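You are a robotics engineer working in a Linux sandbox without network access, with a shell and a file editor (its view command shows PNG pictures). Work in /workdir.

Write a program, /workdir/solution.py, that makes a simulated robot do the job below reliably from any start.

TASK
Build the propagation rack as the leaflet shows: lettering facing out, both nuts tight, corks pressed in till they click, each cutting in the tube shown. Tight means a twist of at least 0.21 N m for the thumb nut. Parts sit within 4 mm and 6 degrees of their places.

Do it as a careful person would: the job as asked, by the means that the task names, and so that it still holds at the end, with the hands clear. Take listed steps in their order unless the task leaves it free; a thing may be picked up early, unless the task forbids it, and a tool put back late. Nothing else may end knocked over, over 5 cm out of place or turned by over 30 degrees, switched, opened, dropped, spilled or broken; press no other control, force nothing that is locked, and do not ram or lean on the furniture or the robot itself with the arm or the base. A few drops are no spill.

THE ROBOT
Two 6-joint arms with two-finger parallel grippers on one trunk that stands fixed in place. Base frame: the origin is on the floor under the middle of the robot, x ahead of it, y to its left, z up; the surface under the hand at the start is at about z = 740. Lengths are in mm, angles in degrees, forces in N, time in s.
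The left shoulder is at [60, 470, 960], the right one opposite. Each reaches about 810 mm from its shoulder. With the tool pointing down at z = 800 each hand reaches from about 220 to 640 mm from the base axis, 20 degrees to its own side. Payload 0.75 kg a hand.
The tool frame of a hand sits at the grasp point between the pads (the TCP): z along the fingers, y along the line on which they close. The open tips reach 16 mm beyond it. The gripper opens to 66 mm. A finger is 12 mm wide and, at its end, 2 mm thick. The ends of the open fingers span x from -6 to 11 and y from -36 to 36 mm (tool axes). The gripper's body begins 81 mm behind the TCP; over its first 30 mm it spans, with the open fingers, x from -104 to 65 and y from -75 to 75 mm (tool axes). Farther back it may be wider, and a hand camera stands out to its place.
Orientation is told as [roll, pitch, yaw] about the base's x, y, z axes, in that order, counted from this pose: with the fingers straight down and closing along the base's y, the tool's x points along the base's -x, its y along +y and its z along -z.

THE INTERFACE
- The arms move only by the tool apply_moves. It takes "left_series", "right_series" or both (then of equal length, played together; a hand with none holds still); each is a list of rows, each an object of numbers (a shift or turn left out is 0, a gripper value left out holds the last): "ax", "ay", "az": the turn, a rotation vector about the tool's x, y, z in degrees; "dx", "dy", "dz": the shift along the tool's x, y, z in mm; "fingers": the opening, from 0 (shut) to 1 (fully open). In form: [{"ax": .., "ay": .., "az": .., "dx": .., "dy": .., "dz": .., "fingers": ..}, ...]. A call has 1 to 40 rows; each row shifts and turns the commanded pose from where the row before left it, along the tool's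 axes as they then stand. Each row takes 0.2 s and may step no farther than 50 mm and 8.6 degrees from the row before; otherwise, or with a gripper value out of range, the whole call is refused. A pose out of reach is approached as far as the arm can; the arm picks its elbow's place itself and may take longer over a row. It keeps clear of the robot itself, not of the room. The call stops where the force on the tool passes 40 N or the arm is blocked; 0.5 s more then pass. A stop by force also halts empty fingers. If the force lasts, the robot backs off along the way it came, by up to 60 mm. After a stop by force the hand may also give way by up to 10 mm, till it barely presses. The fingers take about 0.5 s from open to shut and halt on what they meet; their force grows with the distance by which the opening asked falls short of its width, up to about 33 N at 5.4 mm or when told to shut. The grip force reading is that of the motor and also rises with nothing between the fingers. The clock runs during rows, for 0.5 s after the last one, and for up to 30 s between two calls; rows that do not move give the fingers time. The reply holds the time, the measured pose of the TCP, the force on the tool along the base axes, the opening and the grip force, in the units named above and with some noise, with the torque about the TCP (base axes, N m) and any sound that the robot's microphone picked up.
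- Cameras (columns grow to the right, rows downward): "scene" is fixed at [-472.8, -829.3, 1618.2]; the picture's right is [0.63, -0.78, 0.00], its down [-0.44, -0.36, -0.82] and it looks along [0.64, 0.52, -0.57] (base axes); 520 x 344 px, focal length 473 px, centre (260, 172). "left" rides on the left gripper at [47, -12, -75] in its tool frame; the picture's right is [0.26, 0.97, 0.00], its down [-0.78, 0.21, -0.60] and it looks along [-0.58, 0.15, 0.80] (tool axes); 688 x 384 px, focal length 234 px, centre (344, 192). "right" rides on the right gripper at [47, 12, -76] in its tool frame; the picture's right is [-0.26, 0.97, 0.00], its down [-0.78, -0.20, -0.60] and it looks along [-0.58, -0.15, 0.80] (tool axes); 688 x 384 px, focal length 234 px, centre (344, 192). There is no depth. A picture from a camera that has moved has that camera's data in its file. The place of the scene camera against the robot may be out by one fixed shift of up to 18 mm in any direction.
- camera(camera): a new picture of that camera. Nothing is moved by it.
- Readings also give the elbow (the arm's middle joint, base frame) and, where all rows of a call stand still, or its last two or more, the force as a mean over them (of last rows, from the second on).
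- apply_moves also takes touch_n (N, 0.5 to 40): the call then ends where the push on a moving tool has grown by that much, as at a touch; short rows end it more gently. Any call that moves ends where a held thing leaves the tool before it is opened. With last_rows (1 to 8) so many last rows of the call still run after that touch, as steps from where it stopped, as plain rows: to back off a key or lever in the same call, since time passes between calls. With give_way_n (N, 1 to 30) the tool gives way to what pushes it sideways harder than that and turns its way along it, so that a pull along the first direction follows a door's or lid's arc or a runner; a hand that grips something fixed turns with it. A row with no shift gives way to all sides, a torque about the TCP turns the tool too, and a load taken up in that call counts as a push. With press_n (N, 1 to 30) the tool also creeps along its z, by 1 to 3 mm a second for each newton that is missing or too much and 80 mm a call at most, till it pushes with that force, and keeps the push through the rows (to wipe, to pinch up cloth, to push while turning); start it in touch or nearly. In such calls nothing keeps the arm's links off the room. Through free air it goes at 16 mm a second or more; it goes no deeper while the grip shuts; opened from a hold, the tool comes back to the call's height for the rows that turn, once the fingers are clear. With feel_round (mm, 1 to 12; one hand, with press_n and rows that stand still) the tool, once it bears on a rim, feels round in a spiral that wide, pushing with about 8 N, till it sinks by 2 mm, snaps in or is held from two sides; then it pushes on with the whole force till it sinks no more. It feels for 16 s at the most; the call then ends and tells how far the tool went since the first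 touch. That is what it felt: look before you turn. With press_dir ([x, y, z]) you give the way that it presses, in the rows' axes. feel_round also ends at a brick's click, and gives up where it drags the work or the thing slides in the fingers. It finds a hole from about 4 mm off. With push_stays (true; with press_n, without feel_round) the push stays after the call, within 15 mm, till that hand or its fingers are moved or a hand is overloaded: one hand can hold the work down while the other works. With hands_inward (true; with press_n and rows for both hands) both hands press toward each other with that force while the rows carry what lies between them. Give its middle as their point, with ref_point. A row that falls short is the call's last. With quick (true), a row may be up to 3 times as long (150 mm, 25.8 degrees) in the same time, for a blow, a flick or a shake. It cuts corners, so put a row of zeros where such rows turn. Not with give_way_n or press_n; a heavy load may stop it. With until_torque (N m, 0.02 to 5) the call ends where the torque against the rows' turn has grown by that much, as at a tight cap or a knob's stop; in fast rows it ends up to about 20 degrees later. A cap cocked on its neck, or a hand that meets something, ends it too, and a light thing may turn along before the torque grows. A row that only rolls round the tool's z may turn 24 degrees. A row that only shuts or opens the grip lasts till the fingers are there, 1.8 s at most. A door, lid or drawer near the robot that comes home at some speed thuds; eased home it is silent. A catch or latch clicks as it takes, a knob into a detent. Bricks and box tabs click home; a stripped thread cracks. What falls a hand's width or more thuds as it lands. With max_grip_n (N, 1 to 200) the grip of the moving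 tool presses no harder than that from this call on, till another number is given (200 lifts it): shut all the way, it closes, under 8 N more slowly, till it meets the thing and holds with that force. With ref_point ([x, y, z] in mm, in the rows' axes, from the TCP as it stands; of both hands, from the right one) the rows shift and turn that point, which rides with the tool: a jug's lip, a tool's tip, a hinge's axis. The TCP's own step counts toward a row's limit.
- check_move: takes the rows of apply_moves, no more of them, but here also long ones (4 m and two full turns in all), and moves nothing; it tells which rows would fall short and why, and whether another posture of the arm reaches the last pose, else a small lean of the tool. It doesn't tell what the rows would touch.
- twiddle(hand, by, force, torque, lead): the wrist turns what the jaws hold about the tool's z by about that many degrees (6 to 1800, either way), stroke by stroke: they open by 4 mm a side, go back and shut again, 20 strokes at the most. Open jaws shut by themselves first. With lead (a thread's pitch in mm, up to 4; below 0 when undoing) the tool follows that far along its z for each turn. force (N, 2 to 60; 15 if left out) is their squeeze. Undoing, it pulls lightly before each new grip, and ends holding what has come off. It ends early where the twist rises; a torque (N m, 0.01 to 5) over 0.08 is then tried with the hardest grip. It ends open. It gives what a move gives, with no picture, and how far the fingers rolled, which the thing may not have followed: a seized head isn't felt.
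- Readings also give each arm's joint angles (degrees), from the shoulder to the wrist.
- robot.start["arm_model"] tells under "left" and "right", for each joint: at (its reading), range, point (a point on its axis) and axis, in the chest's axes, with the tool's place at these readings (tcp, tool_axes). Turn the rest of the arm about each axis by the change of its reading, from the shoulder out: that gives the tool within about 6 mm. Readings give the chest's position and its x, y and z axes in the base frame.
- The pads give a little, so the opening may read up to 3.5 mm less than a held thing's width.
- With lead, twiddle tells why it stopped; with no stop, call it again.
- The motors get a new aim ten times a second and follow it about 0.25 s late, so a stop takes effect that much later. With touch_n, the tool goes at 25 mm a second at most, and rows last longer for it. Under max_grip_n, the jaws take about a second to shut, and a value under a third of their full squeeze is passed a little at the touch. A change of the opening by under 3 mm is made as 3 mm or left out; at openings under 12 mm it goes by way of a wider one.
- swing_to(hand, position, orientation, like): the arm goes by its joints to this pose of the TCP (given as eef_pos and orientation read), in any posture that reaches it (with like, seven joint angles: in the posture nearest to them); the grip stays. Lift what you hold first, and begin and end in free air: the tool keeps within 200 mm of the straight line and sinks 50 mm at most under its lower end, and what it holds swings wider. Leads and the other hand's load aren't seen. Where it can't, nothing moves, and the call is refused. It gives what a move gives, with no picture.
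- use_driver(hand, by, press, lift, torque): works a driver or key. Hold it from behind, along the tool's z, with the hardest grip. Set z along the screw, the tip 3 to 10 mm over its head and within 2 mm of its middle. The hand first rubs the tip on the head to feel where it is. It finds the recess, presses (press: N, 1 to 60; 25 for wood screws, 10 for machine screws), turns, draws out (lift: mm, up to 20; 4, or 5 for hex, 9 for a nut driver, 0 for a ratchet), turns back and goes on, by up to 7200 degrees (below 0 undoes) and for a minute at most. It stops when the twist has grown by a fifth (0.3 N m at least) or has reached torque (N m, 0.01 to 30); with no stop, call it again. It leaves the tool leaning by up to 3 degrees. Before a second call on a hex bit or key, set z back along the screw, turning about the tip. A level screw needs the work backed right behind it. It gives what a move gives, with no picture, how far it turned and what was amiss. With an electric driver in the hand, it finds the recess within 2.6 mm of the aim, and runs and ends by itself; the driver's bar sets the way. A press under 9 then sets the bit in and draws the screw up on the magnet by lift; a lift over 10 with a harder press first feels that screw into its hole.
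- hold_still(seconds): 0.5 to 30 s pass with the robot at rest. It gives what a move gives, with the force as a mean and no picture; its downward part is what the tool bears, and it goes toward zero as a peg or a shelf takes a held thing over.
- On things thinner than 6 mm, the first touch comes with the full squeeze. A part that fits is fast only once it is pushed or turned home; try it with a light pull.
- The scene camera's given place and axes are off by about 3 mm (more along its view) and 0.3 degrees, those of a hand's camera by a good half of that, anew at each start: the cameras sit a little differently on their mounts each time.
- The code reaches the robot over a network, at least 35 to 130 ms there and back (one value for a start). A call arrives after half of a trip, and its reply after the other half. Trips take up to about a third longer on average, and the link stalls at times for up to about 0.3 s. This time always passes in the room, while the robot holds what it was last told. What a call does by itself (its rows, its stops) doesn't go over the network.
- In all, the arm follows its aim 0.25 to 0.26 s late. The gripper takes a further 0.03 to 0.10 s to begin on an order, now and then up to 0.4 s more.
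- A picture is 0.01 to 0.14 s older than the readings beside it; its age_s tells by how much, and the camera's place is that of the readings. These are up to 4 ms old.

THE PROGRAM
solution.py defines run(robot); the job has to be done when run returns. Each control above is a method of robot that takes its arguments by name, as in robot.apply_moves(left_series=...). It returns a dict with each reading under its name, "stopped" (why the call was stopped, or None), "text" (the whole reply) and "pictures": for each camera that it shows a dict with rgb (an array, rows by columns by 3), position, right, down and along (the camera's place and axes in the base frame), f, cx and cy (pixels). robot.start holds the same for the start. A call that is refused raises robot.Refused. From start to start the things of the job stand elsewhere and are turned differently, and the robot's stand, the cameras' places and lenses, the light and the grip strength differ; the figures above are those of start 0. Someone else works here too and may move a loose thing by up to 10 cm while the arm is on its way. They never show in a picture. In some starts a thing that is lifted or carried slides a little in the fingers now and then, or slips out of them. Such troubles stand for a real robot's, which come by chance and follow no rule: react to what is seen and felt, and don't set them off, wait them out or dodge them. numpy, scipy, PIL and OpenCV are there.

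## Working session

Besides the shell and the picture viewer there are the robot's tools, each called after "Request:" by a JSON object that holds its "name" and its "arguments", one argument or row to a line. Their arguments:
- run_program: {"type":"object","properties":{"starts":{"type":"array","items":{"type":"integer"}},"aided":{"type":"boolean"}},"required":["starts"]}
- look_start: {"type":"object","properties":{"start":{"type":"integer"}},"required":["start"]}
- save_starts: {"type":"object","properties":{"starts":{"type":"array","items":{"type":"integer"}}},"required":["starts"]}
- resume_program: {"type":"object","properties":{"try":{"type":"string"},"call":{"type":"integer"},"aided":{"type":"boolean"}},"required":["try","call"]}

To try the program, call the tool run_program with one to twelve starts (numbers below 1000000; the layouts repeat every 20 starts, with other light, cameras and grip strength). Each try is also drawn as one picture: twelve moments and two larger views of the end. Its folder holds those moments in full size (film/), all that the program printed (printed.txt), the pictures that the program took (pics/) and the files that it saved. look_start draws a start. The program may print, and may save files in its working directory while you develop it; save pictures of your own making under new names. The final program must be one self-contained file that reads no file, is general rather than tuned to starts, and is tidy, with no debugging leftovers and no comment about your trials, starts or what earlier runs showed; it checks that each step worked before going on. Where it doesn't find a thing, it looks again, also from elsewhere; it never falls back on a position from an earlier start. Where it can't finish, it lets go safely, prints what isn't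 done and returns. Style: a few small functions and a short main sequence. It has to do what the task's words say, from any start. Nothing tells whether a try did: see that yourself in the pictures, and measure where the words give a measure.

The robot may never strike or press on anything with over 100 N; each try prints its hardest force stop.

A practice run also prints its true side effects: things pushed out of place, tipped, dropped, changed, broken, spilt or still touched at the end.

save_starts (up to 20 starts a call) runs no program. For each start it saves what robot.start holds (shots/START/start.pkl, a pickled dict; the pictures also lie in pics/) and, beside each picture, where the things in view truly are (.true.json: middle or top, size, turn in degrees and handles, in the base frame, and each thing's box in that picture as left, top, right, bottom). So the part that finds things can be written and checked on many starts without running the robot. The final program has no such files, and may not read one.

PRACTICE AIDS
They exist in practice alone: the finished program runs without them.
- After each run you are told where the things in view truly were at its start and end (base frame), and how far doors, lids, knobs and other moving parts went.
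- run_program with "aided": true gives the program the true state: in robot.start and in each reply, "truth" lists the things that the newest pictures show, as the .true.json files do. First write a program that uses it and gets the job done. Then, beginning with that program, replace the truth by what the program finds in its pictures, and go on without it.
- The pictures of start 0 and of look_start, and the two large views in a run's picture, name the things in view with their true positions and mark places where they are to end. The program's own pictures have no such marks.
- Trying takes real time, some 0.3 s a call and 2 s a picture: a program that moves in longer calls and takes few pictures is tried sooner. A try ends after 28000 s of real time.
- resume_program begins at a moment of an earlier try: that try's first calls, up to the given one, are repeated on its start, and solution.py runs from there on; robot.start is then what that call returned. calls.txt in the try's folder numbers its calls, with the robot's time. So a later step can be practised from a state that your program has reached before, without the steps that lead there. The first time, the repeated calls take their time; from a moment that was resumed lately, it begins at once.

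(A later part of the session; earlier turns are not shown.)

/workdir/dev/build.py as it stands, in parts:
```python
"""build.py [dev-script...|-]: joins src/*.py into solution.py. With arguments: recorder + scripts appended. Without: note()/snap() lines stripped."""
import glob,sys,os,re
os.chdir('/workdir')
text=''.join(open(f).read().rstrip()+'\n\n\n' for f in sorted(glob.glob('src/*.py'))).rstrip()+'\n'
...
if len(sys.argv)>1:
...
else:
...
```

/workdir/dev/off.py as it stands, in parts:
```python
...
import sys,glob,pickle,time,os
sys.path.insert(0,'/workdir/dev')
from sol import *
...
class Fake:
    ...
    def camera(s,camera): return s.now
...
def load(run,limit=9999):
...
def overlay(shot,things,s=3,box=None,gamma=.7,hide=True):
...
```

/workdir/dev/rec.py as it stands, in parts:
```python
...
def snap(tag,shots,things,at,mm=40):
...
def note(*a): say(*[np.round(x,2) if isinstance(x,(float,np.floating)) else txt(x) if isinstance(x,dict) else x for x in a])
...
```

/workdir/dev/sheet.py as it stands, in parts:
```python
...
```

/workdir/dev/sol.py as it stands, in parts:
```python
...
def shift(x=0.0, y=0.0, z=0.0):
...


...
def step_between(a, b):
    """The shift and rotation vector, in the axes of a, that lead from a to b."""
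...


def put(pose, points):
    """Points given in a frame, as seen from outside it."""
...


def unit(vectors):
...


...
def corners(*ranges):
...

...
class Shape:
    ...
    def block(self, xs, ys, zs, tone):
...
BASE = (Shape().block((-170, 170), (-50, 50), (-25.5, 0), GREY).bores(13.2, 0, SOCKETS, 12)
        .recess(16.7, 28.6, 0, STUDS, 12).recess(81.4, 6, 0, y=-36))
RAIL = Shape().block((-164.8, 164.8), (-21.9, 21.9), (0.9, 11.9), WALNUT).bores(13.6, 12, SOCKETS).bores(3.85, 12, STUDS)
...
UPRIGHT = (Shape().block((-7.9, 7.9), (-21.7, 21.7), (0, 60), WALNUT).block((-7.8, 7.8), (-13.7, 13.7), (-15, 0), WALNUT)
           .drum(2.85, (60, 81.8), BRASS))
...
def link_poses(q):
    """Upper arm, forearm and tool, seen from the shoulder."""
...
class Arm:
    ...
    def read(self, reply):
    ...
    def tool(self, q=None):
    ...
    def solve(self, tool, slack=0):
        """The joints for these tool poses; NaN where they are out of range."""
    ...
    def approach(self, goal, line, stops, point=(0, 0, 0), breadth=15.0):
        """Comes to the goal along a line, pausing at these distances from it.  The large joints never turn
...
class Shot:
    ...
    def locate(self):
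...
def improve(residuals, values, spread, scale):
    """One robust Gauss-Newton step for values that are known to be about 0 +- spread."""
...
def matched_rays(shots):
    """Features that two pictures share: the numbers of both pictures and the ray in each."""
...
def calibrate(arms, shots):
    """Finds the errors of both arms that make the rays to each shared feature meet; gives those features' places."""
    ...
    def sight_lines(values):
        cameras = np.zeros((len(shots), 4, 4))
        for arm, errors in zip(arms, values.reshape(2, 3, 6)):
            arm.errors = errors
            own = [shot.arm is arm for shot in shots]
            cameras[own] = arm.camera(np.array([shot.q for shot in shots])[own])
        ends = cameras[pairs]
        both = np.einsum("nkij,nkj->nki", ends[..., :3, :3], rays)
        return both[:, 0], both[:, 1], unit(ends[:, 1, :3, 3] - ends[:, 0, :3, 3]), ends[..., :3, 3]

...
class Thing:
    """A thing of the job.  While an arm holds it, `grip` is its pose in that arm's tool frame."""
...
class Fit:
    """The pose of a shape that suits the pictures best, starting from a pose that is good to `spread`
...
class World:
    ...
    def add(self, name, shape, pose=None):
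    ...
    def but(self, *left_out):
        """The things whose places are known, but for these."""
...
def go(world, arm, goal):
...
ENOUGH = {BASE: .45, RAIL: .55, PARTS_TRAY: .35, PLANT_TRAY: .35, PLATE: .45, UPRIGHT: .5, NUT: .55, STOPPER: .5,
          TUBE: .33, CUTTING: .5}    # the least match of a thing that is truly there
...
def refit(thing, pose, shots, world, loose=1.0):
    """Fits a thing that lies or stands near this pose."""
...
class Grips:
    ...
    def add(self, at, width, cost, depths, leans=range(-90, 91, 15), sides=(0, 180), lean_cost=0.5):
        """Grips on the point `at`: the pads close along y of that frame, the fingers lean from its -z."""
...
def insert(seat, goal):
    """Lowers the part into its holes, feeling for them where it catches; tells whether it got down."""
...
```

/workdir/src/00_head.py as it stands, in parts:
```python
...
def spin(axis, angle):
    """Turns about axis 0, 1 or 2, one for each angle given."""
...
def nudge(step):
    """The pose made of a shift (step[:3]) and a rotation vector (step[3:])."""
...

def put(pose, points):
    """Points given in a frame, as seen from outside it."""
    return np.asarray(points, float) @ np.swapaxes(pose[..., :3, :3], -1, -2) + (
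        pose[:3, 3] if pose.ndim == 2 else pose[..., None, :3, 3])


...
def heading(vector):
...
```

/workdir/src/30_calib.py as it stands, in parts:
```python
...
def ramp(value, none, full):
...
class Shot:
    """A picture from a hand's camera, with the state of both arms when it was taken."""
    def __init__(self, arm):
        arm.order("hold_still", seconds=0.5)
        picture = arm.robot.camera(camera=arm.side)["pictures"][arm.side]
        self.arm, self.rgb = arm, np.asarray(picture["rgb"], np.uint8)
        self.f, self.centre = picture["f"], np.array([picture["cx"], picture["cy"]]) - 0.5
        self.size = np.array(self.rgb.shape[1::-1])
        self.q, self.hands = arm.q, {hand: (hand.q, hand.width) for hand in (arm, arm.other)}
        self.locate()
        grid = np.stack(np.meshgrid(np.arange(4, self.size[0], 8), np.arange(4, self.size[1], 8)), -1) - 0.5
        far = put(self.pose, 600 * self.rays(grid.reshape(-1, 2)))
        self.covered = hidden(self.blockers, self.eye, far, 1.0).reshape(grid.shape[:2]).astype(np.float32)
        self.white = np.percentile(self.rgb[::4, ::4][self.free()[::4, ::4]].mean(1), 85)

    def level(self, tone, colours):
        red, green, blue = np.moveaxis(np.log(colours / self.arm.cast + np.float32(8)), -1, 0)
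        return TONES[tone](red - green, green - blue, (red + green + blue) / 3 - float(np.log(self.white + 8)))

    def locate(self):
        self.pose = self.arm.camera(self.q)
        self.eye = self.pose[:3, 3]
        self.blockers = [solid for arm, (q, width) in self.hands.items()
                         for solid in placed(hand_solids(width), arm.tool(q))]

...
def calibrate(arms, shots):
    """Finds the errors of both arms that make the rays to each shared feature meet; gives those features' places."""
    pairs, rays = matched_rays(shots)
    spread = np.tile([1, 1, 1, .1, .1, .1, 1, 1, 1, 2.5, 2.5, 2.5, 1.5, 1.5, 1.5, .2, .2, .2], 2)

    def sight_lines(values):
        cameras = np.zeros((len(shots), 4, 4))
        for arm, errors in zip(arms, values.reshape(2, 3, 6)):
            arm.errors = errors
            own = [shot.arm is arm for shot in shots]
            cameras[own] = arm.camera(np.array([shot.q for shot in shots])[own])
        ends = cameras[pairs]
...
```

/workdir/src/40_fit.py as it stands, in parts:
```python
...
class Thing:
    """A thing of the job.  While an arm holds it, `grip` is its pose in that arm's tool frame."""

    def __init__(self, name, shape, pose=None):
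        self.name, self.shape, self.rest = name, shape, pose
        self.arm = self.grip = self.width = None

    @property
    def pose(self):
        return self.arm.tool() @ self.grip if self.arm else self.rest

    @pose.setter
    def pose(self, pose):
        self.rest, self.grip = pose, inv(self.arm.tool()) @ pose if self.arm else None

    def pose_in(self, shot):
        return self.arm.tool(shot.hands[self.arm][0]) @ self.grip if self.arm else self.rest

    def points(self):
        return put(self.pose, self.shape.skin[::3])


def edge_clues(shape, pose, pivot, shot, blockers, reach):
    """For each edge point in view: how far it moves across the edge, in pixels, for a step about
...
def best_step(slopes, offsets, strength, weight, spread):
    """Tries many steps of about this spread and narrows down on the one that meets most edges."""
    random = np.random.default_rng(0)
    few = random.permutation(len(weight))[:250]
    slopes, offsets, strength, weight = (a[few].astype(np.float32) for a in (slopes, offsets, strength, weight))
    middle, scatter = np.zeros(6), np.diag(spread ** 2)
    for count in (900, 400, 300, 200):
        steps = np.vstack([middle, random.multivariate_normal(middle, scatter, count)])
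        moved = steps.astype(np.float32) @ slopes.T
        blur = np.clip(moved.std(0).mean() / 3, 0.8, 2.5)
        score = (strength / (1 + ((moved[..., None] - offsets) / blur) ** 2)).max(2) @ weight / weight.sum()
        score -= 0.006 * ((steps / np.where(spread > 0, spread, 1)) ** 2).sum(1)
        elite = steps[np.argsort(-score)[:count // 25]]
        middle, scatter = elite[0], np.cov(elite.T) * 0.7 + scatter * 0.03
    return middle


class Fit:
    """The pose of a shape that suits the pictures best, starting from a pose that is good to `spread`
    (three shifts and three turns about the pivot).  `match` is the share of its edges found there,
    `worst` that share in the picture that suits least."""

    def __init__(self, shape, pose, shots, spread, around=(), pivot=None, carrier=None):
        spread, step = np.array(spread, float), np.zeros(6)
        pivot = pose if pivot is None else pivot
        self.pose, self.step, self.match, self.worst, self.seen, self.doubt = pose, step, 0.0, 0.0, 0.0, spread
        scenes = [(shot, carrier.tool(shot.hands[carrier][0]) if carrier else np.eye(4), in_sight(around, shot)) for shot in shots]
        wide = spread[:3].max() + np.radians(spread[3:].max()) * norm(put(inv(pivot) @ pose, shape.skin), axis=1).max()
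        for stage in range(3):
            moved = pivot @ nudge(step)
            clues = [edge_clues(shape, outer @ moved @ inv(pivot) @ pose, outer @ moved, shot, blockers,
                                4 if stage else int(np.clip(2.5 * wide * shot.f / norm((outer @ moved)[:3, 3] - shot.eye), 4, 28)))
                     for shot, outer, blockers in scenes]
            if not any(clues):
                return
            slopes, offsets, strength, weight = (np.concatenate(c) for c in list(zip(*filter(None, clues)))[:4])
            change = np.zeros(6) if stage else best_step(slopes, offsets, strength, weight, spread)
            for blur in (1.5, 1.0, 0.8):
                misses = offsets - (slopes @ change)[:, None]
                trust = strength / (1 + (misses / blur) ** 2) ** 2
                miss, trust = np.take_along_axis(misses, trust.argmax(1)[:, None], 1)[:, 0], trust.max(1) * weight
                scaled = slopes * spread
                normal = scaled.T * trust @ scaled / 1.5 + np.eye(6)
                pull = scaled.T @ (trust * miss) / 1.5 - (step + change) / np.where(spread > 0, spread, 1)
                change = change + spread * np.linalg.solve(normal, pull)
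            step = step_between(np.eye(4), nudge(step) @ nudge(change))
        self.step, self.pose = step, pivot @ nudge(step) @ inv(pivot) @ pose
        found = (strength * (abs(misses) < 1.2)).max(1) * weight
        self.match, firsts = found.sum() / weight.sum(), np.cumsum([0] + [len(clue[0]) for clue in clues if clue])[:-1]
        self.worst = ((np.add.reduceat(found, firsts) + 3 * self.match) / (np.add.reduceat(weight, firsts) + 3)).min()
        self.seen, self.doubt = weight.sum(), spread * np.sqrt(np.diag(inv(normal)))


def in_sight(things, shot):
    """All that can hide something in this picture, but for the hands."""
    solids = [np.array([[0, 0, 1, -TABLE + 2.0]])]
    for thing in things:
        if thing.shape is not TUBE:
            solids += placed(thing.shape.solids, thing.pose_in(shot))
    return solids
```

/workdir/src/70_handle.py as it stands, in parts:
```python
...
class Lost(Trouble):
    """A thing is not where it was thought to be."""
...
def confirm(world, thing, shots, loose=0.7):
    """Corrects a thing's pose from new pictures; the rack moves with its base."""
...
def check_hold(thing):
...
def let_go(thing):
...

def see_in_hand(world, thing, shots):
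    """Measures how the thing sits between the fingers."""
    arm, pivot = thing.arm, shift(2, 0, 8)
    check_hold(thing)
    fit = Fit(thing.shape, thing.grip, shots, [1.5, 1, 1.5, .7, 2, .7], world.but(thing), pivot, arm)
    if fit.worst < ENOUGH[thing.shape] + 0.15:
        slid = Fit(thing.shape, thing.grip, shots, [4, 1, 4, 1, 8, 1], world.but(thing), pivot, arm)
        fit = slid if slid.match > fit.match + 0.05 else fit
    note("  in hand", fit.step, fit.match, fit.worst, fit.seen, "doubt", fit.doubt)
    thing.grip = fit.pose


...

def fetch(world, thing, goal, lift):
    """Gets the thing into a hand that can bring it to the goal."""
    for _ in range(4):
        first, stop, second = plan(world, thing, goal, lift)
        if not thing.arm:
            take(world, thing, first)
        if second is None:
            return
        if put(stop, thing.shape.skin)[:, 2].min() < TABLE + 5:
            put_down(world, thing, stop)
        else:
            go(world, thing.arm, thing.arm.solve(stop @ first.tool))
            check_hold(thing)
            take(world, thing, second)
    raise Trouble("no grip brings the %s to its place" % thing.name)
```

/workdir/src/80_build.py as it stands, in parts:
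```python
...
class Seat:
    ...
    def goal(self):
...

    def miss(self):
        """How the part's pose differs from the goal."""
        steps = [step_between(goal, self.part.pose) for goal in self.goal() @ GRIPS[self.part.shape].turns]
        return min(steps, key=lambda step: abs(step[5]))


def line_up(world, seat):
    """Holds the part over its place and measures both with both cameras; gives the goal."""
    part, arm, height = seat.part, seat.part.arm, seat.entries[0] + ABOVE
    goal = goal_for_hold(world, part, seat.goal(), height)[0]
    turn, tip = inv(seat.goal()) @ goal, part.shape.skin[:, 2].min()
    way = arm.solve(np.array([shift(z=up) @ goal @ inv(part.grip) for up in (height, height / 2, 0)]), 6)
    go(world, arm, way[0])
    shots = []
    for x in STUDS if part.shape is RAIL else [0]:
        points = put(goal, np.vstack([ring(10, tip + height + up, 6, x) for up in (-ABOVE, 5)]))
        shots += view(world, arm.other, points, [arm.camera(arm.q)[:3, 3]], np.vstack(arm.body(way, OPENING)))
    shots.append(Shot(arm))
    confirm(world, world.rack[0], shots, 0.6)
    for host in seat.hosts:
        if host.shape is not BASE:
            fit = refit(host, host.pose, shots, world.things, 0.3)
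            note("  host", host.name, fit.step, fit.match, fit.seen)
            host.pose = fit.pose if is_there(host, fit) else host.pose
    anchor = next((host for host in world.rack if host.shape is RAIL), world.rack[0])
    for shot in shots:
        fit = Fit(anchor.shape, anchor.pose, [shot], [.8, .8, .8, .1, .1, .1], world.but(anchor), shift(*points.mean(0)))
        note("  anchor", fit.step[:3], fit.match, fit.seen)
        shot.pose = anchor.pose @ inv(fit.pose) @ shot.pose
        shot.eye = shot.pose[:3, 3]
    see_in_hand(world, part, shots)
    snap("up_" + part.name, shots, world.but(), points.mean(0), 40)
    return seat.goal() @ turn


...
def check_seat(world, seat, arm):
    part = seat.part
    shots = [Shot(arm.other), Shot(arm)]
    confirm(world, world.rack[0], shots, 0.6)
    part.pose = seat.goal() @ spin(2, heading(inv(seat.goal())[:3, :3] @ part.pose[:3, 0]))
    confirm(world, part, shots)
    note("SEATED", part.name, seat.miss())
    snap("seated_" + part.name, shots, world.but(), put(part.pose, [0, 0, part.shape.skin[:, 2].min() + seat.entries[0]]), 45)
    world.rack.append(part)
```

View /tmp/v.png

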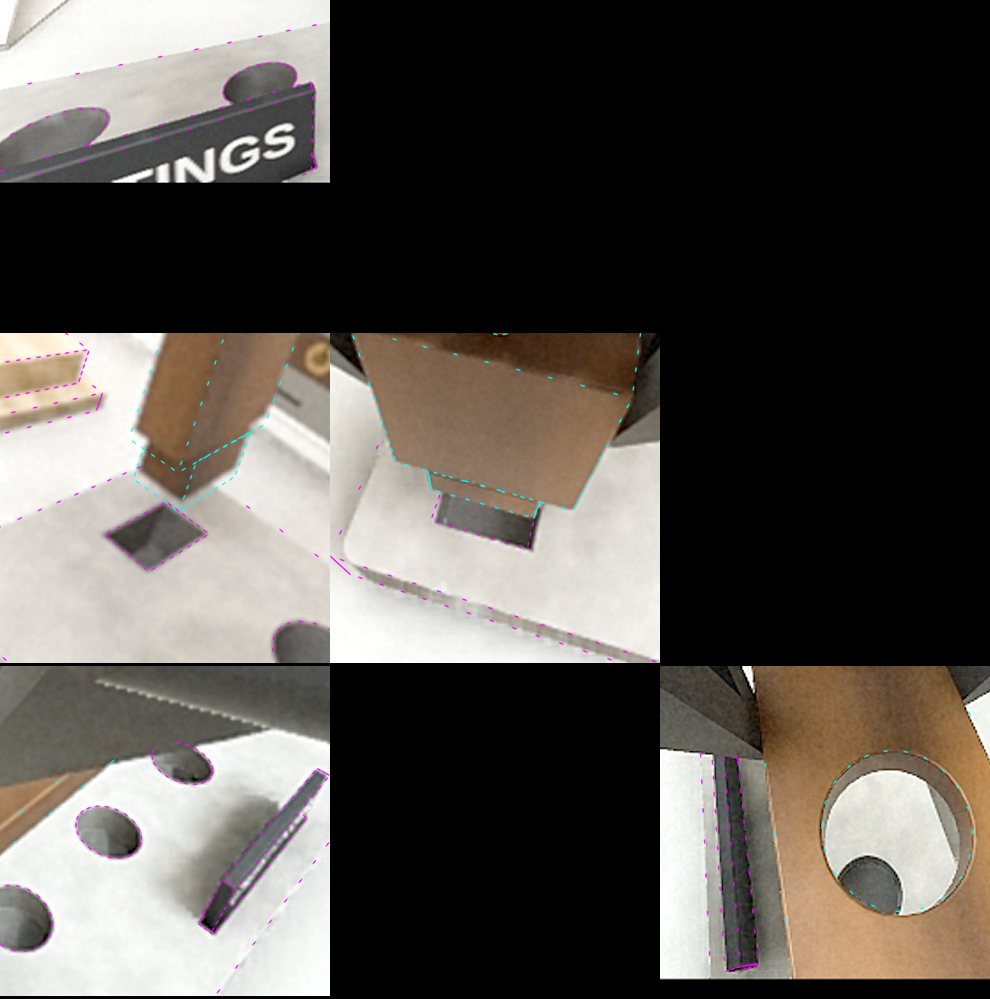

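```bash
cd /workdir && export OMP_NUM_THREADS=1 OPENBLAS_NUM_THREADS=1 && cat > dev/t_flex.py <<'E'
from off import *
def grav(q):
    # dz/dq of the hand (centre 90 mm past the wrist) and forearm, per 300 mm
    def h(q):
        u,f,t=link_poses(q); return .5*(f@shift(z=130))[...,2,3]+(t@shift(z=-120))[...,2,3]
    return np.stack([(h(q+np.eye(6)[j]*.01)-h(q))/np.radians(.01) for j in range(6)],-1)/[1,600,400,80,80,1]
for run in sys.argv[1:]:
    arms,shots,truth=load(run); calibrate(arms,shots[:24]); E0=np.array([a.errors.ravel() for a in arms])
    pairs,rays=matched_rays(shots); Q=np.array([s.q for s in shots]); side=np.array([s.arm is arms[1] for s in shots]); G=grav(Q)
    # direction of last travel
    def cams(v):
        C=np.zeros((len(shots),4,4))
        for k,a in enumerate(arms):
            e=v[k*24:k*24+24]; a.errors=e[:18].reshape(3,6); own=side==k; C[own]=a.camera(Q[own]+G[own]*e[18:24])
        return C
    def misses(v):
        ends=cams(v)[pairs]; both=np.einsum("nkij,nkj->nki",ends[...,:3,:3],rays); a,b=both[:,0],both[:,1]; line=unit(ends[:,1,:3,3]-ends[:,0,:3,3])
        return np.degrees((np.cross(a,b)*line).sum(1)/np.sqrt(2.01-(a*line).sum(1)**2-(b*line).sum(1)**2))
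    v0=np.c_[E0,np.zeros((2,6))].ravel(); C=cams(v0)
    keep=(abs(misses(v0))<1.5)&(norm(C[pairs[:,0],:3,3]-C[pairs[:,1],:3,3],axis=1)>40); pairs,rays=pairs[keep],rays[keep]
    late=pairs.max(1)>=24
    def rep(tag,v):
        m=abs(misses(v)); print(run[-10:],tag,'survey',np.median(m[~late]).round(3),'late',np.median(m[late]).round(3),np.percentile(m[late],80).round(3),len(m[late]))
    rep('survey-cal',v0)
    base=[1,1,1,.1,.1,.1,1,1,1,2.5,2.5,2.5,1.5,1.5,2.5,.2,.2,.2]
    for tag,fl in(('all',[0]*6),('flex',[0,1,1,1,1,0])):
        v=v0.copy(); sp=np.tile(base+fl,2)
        for sc in(.5,.3,.2,.15,.15): v=improve(misses,v,sp,sc)
        rep(tag,v); d=np.array([step_between(a,b) for a,b in zip(C,cams(v))]); d=d-0
        print('   change mm',norm(d[24:,:3],axis=1).round(1),'\n   deg',norm(d[24:,3:],axis=1).round(2))
        print('   ',v.reshape(2,24)[:,6:12].ravel(),v.reshape(2,24)[:,18:].ravel())
E
cd dev; python3 t_flex.py ../runs/016_start0 > /tmp/o1 & python3 t_flex.py ../runs/016_start7 > /tmp/o2; wait; cat /tmp/o1 /tmp/o2
```

```text
016_start0 survey-cal survey 0.054 late 0.098 0.287 3866
016_start0 all survey 0.052 late 0.06 0.243 3866
   change mm [2.6 1.8 1.4 3.1 1.4 3.  2.7 2.6 1.  3.1 1.  3.1 3.  2.6 1.8 3.5 1.5 1.6 3.6 1.6] 
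   deg [0.19 0.33 0.26 0.24 0.26 0.26 0.29 0.15 0.32 0.13 0.32 0.14 0.27 0.2  0.23 0.26 0.18 0.23 0.24 0.04]
    [-0.02 -0.45  0.02  1.12  2.51  0.2  -0.66 -0.06  0.22  3.5   0.05  3.42] [0. 0. 0. 0. 0. 0. 0. 0. 0. 0. 0. 0.]
016_start0 flex survey 0.05 late 0.06 0.242 3866
   change mm [2.6 2.2 1.5 3.1 1.5 3.  2.8 2.7 0.9 3.1 0.9 3.1 3.  2.6 1.8 3.5 1.5 1.4 3.6 1.7] 
   deg [0.21 0.33 0.24 0.26 0.24 0.27 0.32 0.17 0.34 0.18 0.34 0.18 0.29 0.21 0.21 0.3  0.18 0.25 0.28 0.11]
    [-0.03 -0.27 -0.19  1.1   2.46  0.22 -0.68 -0.11  0.24  3.5   0.08  3.42] [ 0.    0.08 -0.17  0.05  0.07  0.    0.   -0.02  0.02  0.06  0.07  0.  ]
016_start7 survey-cal survey 0.05 late 0.079 0.396 3308
016_start7 all survey 0.05 late 0.073 0.391 3308
   change mm [0.6 0.2 0.3 0.4 0.3 0.4 0.5 0.3 0.3 0.4 0.3 0.4 0.3 0.5 0.6 0.5 0.7 0.7 0.4 0.6 0.4 0.6 0.4 0.3 0.4 0.6 0.6] 
   deg [0.07 0.08 0.09 0.1  0.09 0.09 0.09 0.05 0.1  0.08 0.1  0.08 0.06 0.08 0.08 0.09 0.08 0.09 0.1  0.09 0.1  0.09 0.07 0.09 0.08 0.1  0.09]
    [ 0.45 -0.06  0.18  0.01  0.89 -0.73  0.44  0.38  0.38  0.11 -2.08  1.64] [0. 0. 0. 0. 0. 0. 0. 0. 0. 0. 0. 0.]
016_start7 flex survey 0.049 late 0.072 0.385 3308
   change mm [1.  1.1 0.8 0.6 0.8 0.6 0.7 1.  0.8 0.7 0.8 0.7 1.  0.7 0.5 0.9 0.3 0.6 0.7 0.8 0.7 0.8 0.7 0.7 0.8 0.7 0.6] 
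   deg [0.11 0.08 0.1  0.13 0.1  0.12 0.18 0.08 0.08 0.12 0.08 0.11 0.07 0.1  0.11 0.11 0.1  0.09 0.11 0.1  0.11 0.1  0.07 0.1  0.09 0.17 0.1 ]
    [ 0.42  0.32 -0.02  0.01  0.84 -0.72  0.39  0.11  0.49  0.1  -2.13  1.64] [ 0.    0.15 -0.06  0.01 -0.07  0.    0.   -0.14 -0.03 -0.01 -0.03  0.  ]
```

```bash
cd /workdir && export OMP_NUM_THREADS=1 OPENBLAS_NUM_THREADS=1 && cat > dev/t_cal2.py <<'E'
from off import *
def cmp(A,B):
    # gauge-free difference between two sets of poses
    P=np.vstack([put(p,corners((-20,20),(-20,20),(0,))) for p in A]); Q=np.vstack([put(p,corners((-20,20),(-20,20),(0,))) for p in B])
    R=Rotation.align_vectors(Q-Q.mean(0),P-P.mean(0))[0].as_matrix(); G=np.eye(4); G[:3,:3]=R; G[:3,3]=Q.mean(0)-R@P.mean(0)
    d=np.array([step_between(G@a,b) for a,b in zip(A,B)]); return norm(d[:,:3],axis=1),norm(d[:,3:],axis=1)
for run in sys.argv[1:]:
    arms,shots,truth=load(run)
    C=lambda:[s.arm.camera(s.q)@shift(0,0,170) for s in shots[24:]]
    calibrate(arms,shots); A=C(); Ea=np.array([a.errors.ravel() for a in arms])
    calibrate(arms,shots[:24]); B=C(); Eb=np.array([a.errors.ravel() for a in arms]); m,d=cmp(A,B)
    print(run[-10:],'mm',m.round(1),'deg',d.max().round(2)); print((Ea-Eb).round(2))
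E
cd dev; python3 t_cal2.py ../runs/016_start0 ../runs/015_start0 ../runs/008_start3 > /tmp/o1 & python3 t_cal2.py ../runs/016_start7 ../runs/009_start16 ../runs/009_start17 > /tmp/o2; wait; cat /tmp/o1 /tmp/o2
```

```text
016_start0 mm [0.7 0.7 0.4 0.4 0.4 0.3 1.2 0.4 1.  0.6 1.  0.6 0.6 0.6 0.2 0.6 0.4 1.1 0.6 0.8] deg 0.23
[[-0.01 -0.63 -0.51  0.15  0.01 -0.    0.09 -0.35 -0.03  0.09  0.2  -0.03  0.5   0.13 -0.71 -0.05 -0.03 -0.03]
 [ 0.01  0.63  0.5  -0.07 -0.01 -0.    0.04 -0.06 -0.19 -0.05  0.07 -0.03 -0.05  0.16 -0.57 -0.01 -0.01 -0.01]]
015_start0 mm [0.4 0.3 0.6 0.8 0.6 0.6 0.8 0.6 0.8 0.4 0.3 0.4 0.8 0.4 0.4 0.8 0.4 0.8 0.4 0.3 0.6 0.4 0.9 0.9 0.8 0.9 0.8 0.8 0.8 0.8 1. ] deg 0.15
[[ 0.    0.22 -0.46  0.01 -0.    0.   -0.02 -0.11  0.08  0.04 -0.09 -0.02  0.    0.37  0.15  0.06  0.01  0.  ]
 [-0.   -0.23  0.46  0.07  0.   -0.    0.02  0.19 -0.12 -0.1  -0.06  0.04  0.58 -0.54  0.23 -0.03 -0.07 -0.06]]
008_start3 mm [0.1 0.2 0.3 0.1 0.3 0.3 0.3 0.7 0.3 0.2 0.2 0.2] deg 0.17
[[ 0.    0.23  0.31 -0.03 -0.09  0.    0.06  0.19  0.01 -0.09 -0.07  0.01 -0.16 -0.33  0.26 -0.04  0.    0.01]
 [-0.   -0.23 -0.31 -0.02  0.09 -0.   -0.02  0.05 -0.11 -0.03  0.    0.01  0.08 -0.53  0.16 -0.02  0.01  0.  ]]
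016_start7 mm [0.5 0.2 0.4 0.2 0.4 0.2 0.4 0.2 0.1 0.2 0.1 0.2 0.3 0.3 0.4 0.4 0.2 0.6 0.1 0.2 0.1 0.2 0.5 0.2 0.2 0.2 0.2] deg 0.13
[[-0.   -0.37 -0.07  0.04  0.04 -0.   -0.02 -0.15  0.04  0.01  0.01  0.02  0.34 -0.22 -0.13 -0.05 -0.03 -0.03]
 [ 0.    0.36  0.07 -0.03 -0.04 -0.    0.   -0.05 -0.03 -0.01  0.1   0.03  0.26 -0.16 -0.33 -0.04 -0.04 -0.03]]
09_start16 mm [0.2 0.4 0.4 0.4 0.4 0.2 0.4 1.2 0.3 0.3 0.3 0.2] deg 0.48
[[ 0.   -0.42 -0.12  0.18  0.07 -0.   -0.02 -0.4   0.36 -0.07 -0.15 -0.04 -0.05  0.39 -0.26 -0.   -0.02 -0.01]
 [-0.    0.42  0.12 -0.16 -0.07  0.    0.06 -0.2   0.25  0.13 -0.1  -0.05 -0.13  0.67 -0.12  0.03  0.05  0.04]]
09_start17 mm [0.1 0.5 0.5 0.3 0.3 0.3 0.2 0.5 0.3 0.2 0.3 0.3] deg 0.2
[[-0.   -0.06  0.31 -0.09 -0.01 -0.   -0.05 -0.02  0.13 -0.03 -0.08  0.02  0.48  0.01 -0.04  0.01 -0.04 -0.04]
 [ 0.    0.06 -0.31  0.04  0.01 -0.    0.01 -0.01 -0.03 -0.02  0.11  0.05  0.49 -0.01 -0.06 -0.02 -0.04 -0.04]]
```

```bash
cd /workdir && export OMP_NUM_THREADS=1 OPENBLAS_NUM_THREADS=1 && cat >> dev/off.py <<'E'
def replay(run,state):
    """world and shots of a run, with the calibration and things of a saved state"""
    arms,shots,truth=load(run); S=pickle.load(open(f'{run}/state_{state}.pkl','rb'))
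    for a,v in zip(arms,S['arms']): a.errors,a.cast=v[:2]
    for h in shots: h.locate()
    return arms,shots,[Thing(n,getattr(sol,sh),rest) for n,sh,rest,*_ in S['things']]
E
cat > /tmp/a.py <<'E'
import sys; sys.path.insert(0,'/workdir/dev')
from off import *
arms,shots,T=replay('runs/016_start0',2); base=[t for t in T if t.name=='base'][0]
print(len(shots)); f=refit(base,base.pose,shots[:24],T,.7); print('survey',f.step,f.match); base.pose=f.pose
for i in range(24,len(shots)):
    f=Fit(BASE,base.pose,[shots[i]],[2,2,1,.3,.3,.7],[t for t in T if t is not base]); print(i,shots[i].arm.side,f.step,round(f.match,2),round(f.seen),f.doubt)
cv2.imwrite('/tmp/v.png',np.vstack([overlay(shots[i],[base],1.7)[::-1,::-1] for i in (32,33)]))
E
python3 /tmp/a.py
```

```text
44
survey [ 0.78 -0.33  0.06 -0.11 -0.09 -0.58] 0.7435121535582692
24 left [-0.69 -0.36 -0.33 -0.   -0.08  0.07] 0.54 31 [0.9  1.43 0.89 0.3  0.28 0.52]
25 left [-0.22  1.77 -0.06  0.01  0.01  0.1 ] 0.7 64 [1.8  0.71 0.61 0.29 0.2  0.31]
26 right [ 0.41  0.71  0.93 -0.1  -0.14  0.11] 0.81 186 [0.29 0.15 0.31 0.26 0.13 0.13]
27 left [-0.48 -0.1  -0.61 -0.04  0.    0.13] 0.82 104 [0.19 0.14 0.29 0.26 0.22 0.23]
28 right [ 0.05  0.94  0.83 -0.15 -0.09  0.03] 0.77 195 [0.29 0.17 0.31 0.25 0.12 0.12]
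29 left [-0.81 -0.19  0.01 -0.07  0.12  0.25] 0.85 124 [0.3  0.16 0.32 0.25 0.13 0.2 ]
30 left [0. 0. 0. 0. 0. 0.] 0.0 0 [2.  2.  1.  0.3 0.3 0.7]
31 left [ 0.01 -0.02 -0.08 -0.02 -0.06  0.04] 0.8 155 [1.31 0.37 0.61 0.27 0.13 0.18]
32 right [ 0.52  1.01  0.55 -0.06  0.    0.11] 0.75 122 [0.25 0.73 0.53 0.23 0.21 0.32]
33 left [-0.11 -0.6  -1.16 -0.07  0.03  0.05] 0.63 239 [0.16 0.2  0.35 0.28 0.14 0.1 ]
34 right [ 0.49  1.04  0.59 -0.03 -0.03  0.05] 0.61 117 [0.26 0.76 0.54 0.24 0.23 0.34]
35 left [-0.02 -0.32 -0.92 -0.06 -0.03  0.02] 0.71 256 [0.15 0.17 0.3  0.28 0.12 0.1 ]
36 left [0. 0. 0. 0. 0. 0.] 0.0 0 [2.  2.  1.  0.3 0.3 0.7]
37 left [ 0.26  0.31  0.02 -0.01  0.    0.06] 0.62 136 [1.24 0.4  0.69 0.29 0.16 0.2 ]
38 right [ 0.63 -0.66  0.76 -0.01  0.12 -0.26] 0.55 146 [0.18 0.14 0.44 0.28 0.2  0.11]
39 left [-0.39  0.6  -1.28 -0.09  0.16 -0.04] 0.55 187 [0.42 0.43 0.42 0.23 0.16 0.2 ]
40 right [ 0.27 -0.98  1.43  0.02  0.06 -0.13] 0.7 78 [0.22 0.15 0.29 0.28 0.23 0.1 ]
41 right [ 0.64  0.34  0.65 -0.08 -0.1  -0.14] 0.63 229 [0.31 0.39 0.36 0.22 0.15 0.17]
42 left [ 0.08  0.16 -0.64 -0.07  0.22  0.16] 0.72 162 [0.17 0.36 0.25 0.19 0.13 0.21]
43 right [ 0.12 -1.36  0.41 -0.02 -0.08 -0.17] 0.34 71 [0.39 1.06 0.76 0.29 0.27 0.44]
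```

View /tmp/v.png

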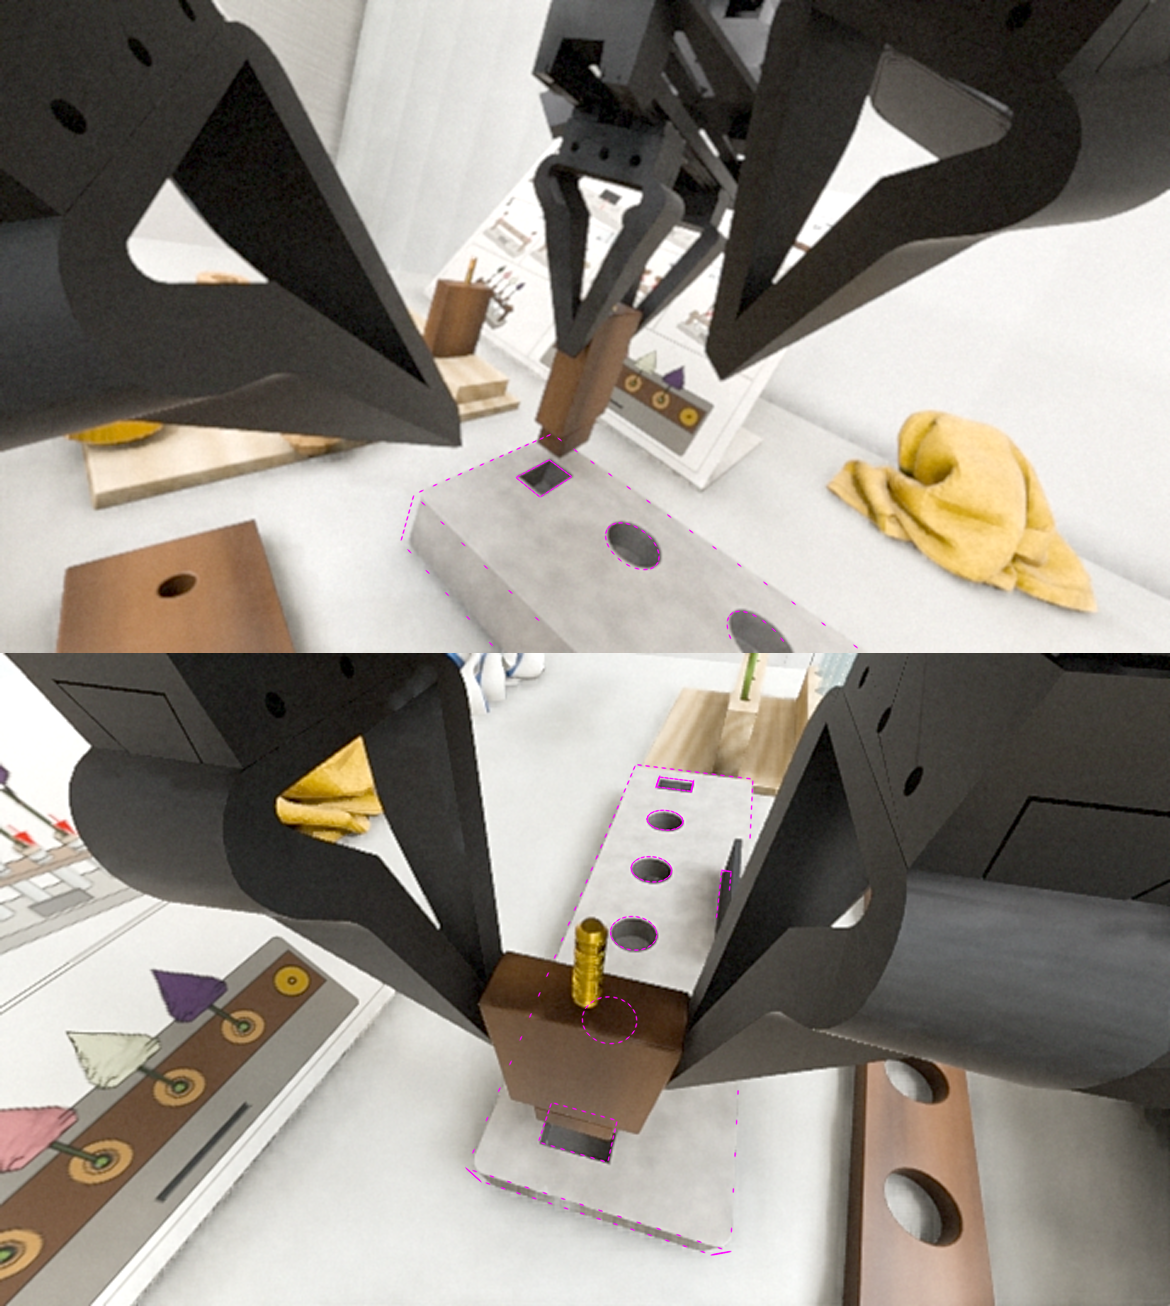

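```bash
cd /workdir && python3 - <<'E'
p='src/00_head.py'; s=open(p).read()
s=s.replace('''def put(pose, points):''','''def adjoint(pose):
    """The matrix that turns a small step in this frame into the same motion as seen from outside it."""
    turn = pose[:3, :3]
    return np.block([[turn, np.radians(np.cross(pose[:3, 3], turn.T)).T], [0 * turn, turn]])


def put(pose, points):''')
open(p,'w').write(s)
p='src/30_calib.py'; s=open(p).read()
s=s.replace('''        self.eye = self.pose[:3, 3]
        self.blockers''','''        self.blockers''').replace('''    def level(self, tone, colours):''','''    @property
    def eye(self):
        return self.pose[:3, 3]

    def level(self, tone, colours):''').replace("spread = np.tile([1, 1, 1, .1, .1, .1, 1, 1, 1, 2.5, 2.5, 2.5, 1.5, 1.5, 1.5, .2, .2, .2], 2)","spread = np.tile([1, 1, .5, .1, .1, .1, 1, 1, 1, 2.5, 2.5, 2.5, 1, 1, 2.5, .15, .15, .15], 2)")
open(p,'w').write(s)
p='src/40_fit.py'; s=open(p).read()
a=s.index('class Fit:'); b=s.index('def in_sight')
s=s[:a]+'''class Fit:
    """The pose of a shape that suits the pictures best, starting from a pose that is good to `spread`
    (three shifts and three turns about the pivot).  `match` is the share of its edges found there,
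    `worst` that share in the picture that suits least; `normal` and `pull` are its equations."""

    def __init__(self, shape, pose, shots, spread, around=(), pivot=None):
        spread, step = np.array(spread, float) + 1e-3, np.zeros(6)
        pivot = pose if pivot is None else pivot
        self.pose, self.step, self.match, self.worst, self.seen = pose, step, 0.0, 0.0, 0.0
        self.normal, self.pull = np.zeros((6, 6)), np.zeros(6)
        scenes = [(shot, in_sight(around, shot)) for shot in shots]
        wide = spread[:3].max() + np.radians(spread[3:].max()) * norm(put(inv(pivot) @ pose, shape.skin), axis=1).max()
        for stage in range(3):
            moved = pivot @ nudge(step)
            clues = [edge_clues(shape, moved @ inv(pivot) @ pose, moved, shot, blockers,
                                4 if stage else int(np.clip(2.5 * wide * shot.f / norm(moved[:3, 3] - shot.eye), 4, 28)))
                     for shot, blockers in scenes]
            if not any(clues):
                return
            slopes, offsets, strength, weight = (np.concatenate(c) for c in list(zip(*filter(None, clues)))[:4])
            change = np.zeros(6) if stage else best_step(slopes, offsets, strength, weight, spread)
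            for blur in (1.5, 1.0, 0.8):
                misses = offsets - (slopes @ change)[:, None]
                trust = strength / (1 + (misses / blur) ** 2) ** 2
                miss, trust = np.take_along_axis(misses, trust.argmax(1)[:, None], 1)[:, 0], trust.max(1) * weight / 1.5
                normal = slopes.T * trust @ slopes
                change = change + np.linalg.solve(normal + np.diag(spread ** -2), slopes.T @ (trust * miss) - (step + change) / spread ** 2)
            step = step_between(np.eye(4), nudge(step) @ nudge(change))
        self.step, self.pose, self.seen = step, pivot @ nudge(step) @ inv(pivot) @ pose, weight.sum()
        found = (strength * (abs(misses) < 1.2)).max(1) * weight
        self.match, firsts = found.sum() / self.seen, np.cumsum([0] + [len(clue[0]) for clue in clues if clue])[:-1]
        self.worst = ((np.add.reduceat(found, firsts) + 3 * self.match) / (np.add.reduceat(weight, firsts) + 3)).min()
        self.normal, self.pull = normal, normal @ step + step / spread ** 2


def fit_together(world, arm, plays, shots):
    """Fits things to pictures from both hands at once, as this arm sees them.  A play is a list of things
    that move together, a pivot and a spread; each picture by the other arm has some play of its own.
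    Gives the match of each play's first thing."""
    leaders = list(plays)
    plays = leaders + [([shot], plays[-1][1], np.array([1.2, 1.2, 1.2, .15, .15, .15])) for shot in shots if shot.arm is not arm]
    total = np.zeros(6 * len(plays))
    for breadth in (1.3, 0.5):
        normal, pull, tally = np.eye(len(total)), -total, np.zeros((len(leaders), 2))
        for (i, ((thing, *_), pivot, _)), shot in itertools.product(enumerate(leaders), shots):
            rows = np.hstack([((thing in members) - (shot in members)) * adjoint(inv(pivot) @ centre) * spread
                              for members, centre, spread in plays])
            fit = Fit(thing.shape, thing.pose_in(shot), [shot], breadth * norm(rows, axis=1), world.but(thing), pivot)
            trust = ramp(fit.match, .2, .6)
            normal, pull = normal + trust * rows.T @ fit.normal @ rows, pull + trust * rows.T @ fit.pull
            tally[i] += fit.match * fit.seen, fit.seen
        change = np.linalg.solve(normal, pull)
        total += change
        for (members, centre, spread), step in zip(plays, change.reshape(-1, 6)):
            for member in members:
                member.pose = centre @ nudge(step * spread) @ inv(centre) @ member.pose
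    note("  together", "".join("\\n     %s %s" % (getattr(m[0], "name", "shot"), t * sp) for (m, _, sp), t in zip(plays, total.reshape(-1, 6))), tally[:, 0] / (tally[:, 1] + 1), tally[:, 1].round())
    return tally[:, 0] / (tally[:, 1] + 1)


'''+s[b:]
s=s.replace("        score -= 0.006 * ((steps / np.where(spread > 0, spread, 1)) ** 2).sum(1)","        score -= 0.006 * ((steps / spread) ** 2).sum(1)")
open(p,'w').write(s)

p='src/70_handle.py'; s=open(p).read()
a=s.index('def see_in_hand'); b=s.index('def fetch')
s=s[:a]+'''def see_in_hand(world, thing, shots, plays=()):
    """Measures how the thing sits between the fingers, along with these plays; gives their matches."""
    check_hold(thing)
    pads = thing.arm.tool() @ shift(2, 0, 8)
    plays = [*plays, ([thing], pads, np.array([1.5, 1, 1.5, .7, 2, .7]))]
    matches = fit_together(world, thing.arm, plays, shots)
    if matches[-1] < ENOUGH[thing.shape] + 0.15:
        slid = Fit(thing.shape, thing.pose, shots, [4, 1, 4, 1, 8, 1], world.but(thing), pads)
        note("  slid?", slid.step, slid.match)
        if slid.match > matches[-1] + 0.05:
            thing.pose = slid.pose
            matches = fit_together(world, thing.arm, plays, shots)
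    return matches


def put_down(world, thing, pose):
    arm = thing.arm
    go(world, arm, arm.solve(shift(z=30) @ pose @ inv(thing.grip), 6))
    see_in_hand(world, thing, [Shot(arm)])
    arm.approach(pose @ inv(thing.grip), -Z, (10, 4, 0, -1.5))
    note("  down", step_between(pose, thing.pose))
    let_go(thing)


'''+s[b:]
open(p,'w').write(s)

p='src/80_build.py'; s=open(p).read()
s=s.replace('''    def miss(self):''','''    def plays(self, rack):
        """What may have moved since it was last seen: the rack as a whole, and a host on it."""
        rail = [part for part in rack if part.shape is RAIL]
        return [(rack, rack[0].pose, np.array([1.5, 1.5, 1, .15, .15, .5]))] + [
            ([host], host.pose, np.array([.5, .5, .3, .4, .4, .5 if host.shape is UPRIGHT else .1]))
            for host in rail + self.hosts if host is not rack[0]]

    def miss(self):''')
a=s.index('    confirm(world, world.rack[0], shots, 0.6)\n    for host'); b=s.index('    snap("up_"')
s=s[:a]+'''    matches = see_in_hand(world, part, shots, seat.plays(world.rack))
    if matches[0] < ENOUGH[BASE]:
        raise Lost(world.rack[0])
'''+s[b:]
a=s.index('    confirm(world, world.rack[0], shots, 0.6)\n    part.pose'); b=s.index('    note("SEATED"')
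s=s[:a]+'''    part.pose = seat.goal() @ spin(2, heading(inv(seat.goal())[:3, :3] @ part.pose[:3, 0]))
    plays = seat.plays(world.rack) + [([part], part.pose, np.array([1, 1, 1.5, 1, 1, 1]))]
    world.rack.append(part)
    matches = fit_together(world, arm, plays, shots)
'''+s[b:]
s=s[:s.rindex('    world.rack.append(part)')]
open(p,'w').write(s)
E
python3 dev/build.py dev/x_exp.py dev/x_1.py; python3 -c "import solution"
```

```text
1551 lines
```

Request:
{"name": "run_program", "arguments": {
  "starts": [0,7],
  "aided": true
}}

```text
start 0: the program ran to its end; ended at 301 s after 178 calls; force stops 0; side effects: none; picture: runs/017_start0/film.png
truly, at the start (base frame, mm): rack base middle [401.0, -90.0, 753.0], turned -86.0 degrees; rack rail middle [258.0, -56.0, 746.0], turned -96.0 degrees; name plate middle [285.0, 255.0, 770.0], turned -90.0 degrees; rack upright middle [445.0, 305.0, 798.0], turned -90.0 degrees; rack upright middle [445.0, 205.0, 798.0], turned -90.0 degrees; rooting tube middle [306.0, -325.0, 804.0], turned -90.0 degrees; green cutting middle [426.0, -437.0, 845.0], turned -90.0 degrees; rooting tube middle [306.0, -381.0, 804.0], turned -90.0 degrees; pink cutting middle [425.0, -325.0, 845.0], turned -90.0 degrees; rooting tube middle [306.0, -437.0, 804.0], turned -90.0 degrees; white cutting middle [426.0, -493.0, 845.0], turned -90.0 degrees; rooting tube middle [307.0, -493.0, 804.0], turned -90.0 degrees; purple cutting middle [425.0, -381.0, 845.0], turned -90.0 degrees; thumb nut middle [388.0, 263.0, 757.0], turned -88.0 degrees; thumb nut middle [268.0, 181.0, 757.0], turned -69.0 degrees; bored cork middle [335.0, 336.0, 760.0], turned -90.0 degrees
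truly, at the end (base frame, mm): rack base middle [401.0, -90.0, 753.0], turned -86.0 degrees; rack rail middle [258.0, -56.0, 746.0], turned -96.0 degrees; name plate middle [366.0, -93.0, 772.0], turned -86.0 degrees; rack upright middle [405.0, 55.0, 800.0], turned -86.0 degrees; rack upright middle [312.0, -25.0, 788.0], turned -58.0 degrees; rooting tube middle [306.0, -325.0, 804.0], turned -90.0 degrees; green cutting middle [426.0, -437.0, 845.0], turned -90.0 degrees; rooting tube middle [306.0, -381.0, 804.0], turned -90.0 degrees; pink cutting middle [425.0, -325.0, 845.0], turned -90.0 degrees; rooting tube middle [306.0, -437.0, 804.0], turned -90.0 degrees; white cutting middle [426.0, -493.0, 845.0], turned -90.0 degrees; rooting tube middle [307.0, -493.0, 804.0], turned -90.0 degrees; purple cutting middle [425.0, -381.0, 845.0], turned -90.0 degrees; thumb nut middle [388.0, 263.0, 757.0], turned -88.0 degrees; thumb nut middle [269.0, 180.0, 757.0], turned -69.0 degrees; bored cork middle [335.0, 336.0, 760.0], turned -90.0 degrees
ine 1549, in run
    arm=install(W,seat); let_go(seat.part); check_seat(W,seat,arm); save(W,'%d'%len(W.rack))
  File "solution.py", line 1420, in install
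    fetch(world, part, seat.goal(), seat.entries[0] + ABOVE)
    ~~~~~^^^^^^^^^^^^^^^^^^^^^^^^^^^^^^^^^^^^^^^^^^^^^^^^^^^
  File "solution.py", line 1336, in fetch
    take(world, thing, first)
    ~~~~^^^^^^^^^^^^^^^^^^^^^
  File "solution.py", line 1275, in take
    confirm(world, thing, shots)
    ~~~~~~~^^^^^^^^^^^^^^^^^^^^^
  File "solution.py", line 1253, in confirm
    raise Lost(thing)
<run_path>.Lost: the upright is not where it was

start 7: the program ran to its end; ended at 384 s after 217 calls; force stops 0; side effects: none; picture: runs/017_start7/film.png
truly, at the start (base frame, mm): rack base middle [397.0, -58.0, 753.0], turned -93.0 degrees; rack rail middle [271.0, -88.0, 746.0], turned -85.0 degrees; name plate middle [285.0, 255.0, 770.0], turned -90.0 degrees; rack upright middle [445.0, 305.0, 798.0], turned -90.0 degrees; rack upright middle [445.0, 205.0, 798.0], turned -90.0 degrees; rooting tube middle [279.0, -320.0, 804.0], turned -88.0 degrees; green cutting middle [403.0, -427.0, 845.0], turned -88.0 degrees; rooting tube middle [281.0, -376.0, 804.0], turned -88.0 degrees; pink cutting middle [399.0, -315.0, 845.0], turned -88.0 degrees; rooting tube middle [283.0, -432.0, 804.0], turned -88.0 degrees; white cutting middle [405.0, -483.0, 845.0], turned -88.0 degrees; rooting tube middle [286.0, -488.0, 804.0], turned -88.0 degrees; purple cutting middle [401.0, -371.0, 845.0], turned -88.0 degrees; thumb nut middle [380.0, 262.0, 757.0], turned 93.0 degrees; thumb nut middle [393.0, 182.0, 757.0], turned -102.0 degrees; bored cork middle [335.0, 336.0, 760.0], turned -90.0 degrees
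truly, at the end (base frame, mm): rack base middle [397.0, -58.0, 753.0], turned -93.0 degrees; rack rail middle [207.0, -51.0, 746.0], turned -85.0 degrees; name plate middle [361.0, -57.0, 772.0], turned -93.0 degrees; rack upright middle [416.0, 86.0, 800.0], turned -93.0 degrees; rack upright middle [402.0, -204.0, 800.0], turned -92.0 degrees; rooting tube middle [279.0, -320.0, 804.0], turned -88.0 degrees; green cutting middle [403.0, -427.0, 845.0], turned -88.0 degrees; rooting tube middle [281.0, -376.0, 804.0], turned -88.0 degrees; pink cutting middle [399.0, -315.0, 845.0], turned -88.0 degrees; rooting tube middle [283.0, -432.0, 804.0], turned -88.0 degrees; white cutting middle [405.0, -483.0, 845.0], turned -88.0 degrees; rooting tube middle [286.0, -488.0, 804.0], turned -88.0 degrees; purple cutting middle [401.0, -371.0, 845.0], turned -88.0 degrees; thumb nut middle [380.0, 262.0, 757.0], turned 93.0 degrees; thumb nut middle [393.0, 182.0, 757.0], turned -102.0 degrees; bored cork middle [335.0, 336.0, 760.0], turned -90.0 degrees
, line 1549, in run
    arm=install(W,seat); let_go(seat.part); check_seat(W,seat,arm); save(W,'%d'%len(W.rack))
  File "solution.py", line 1420, in install
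    fetch(world, part, seat.goal(), seat.entries[0] + ABOVE)
    ~~~~~^^^^^^^^^^^^^^^^^^^^^^^^^^^^^^^^^^^^^^^^^^^^^^^^^^^
  File "solution.py", line 1336, in fetch
    take(world, thing, first)
    ~~~~^^^^^^^^^^^^^^^^^^^^^
  File "solution.py", line 1275, in take
    confirm(world, thing, shots)
    ~~~~~~~^^^^^^^^^^^^^^^^^^^^^
  File "solution.py", line 1253, in confirm
    raise Lost(thing)
<run_path>.Lost: the rail is not where it was
```

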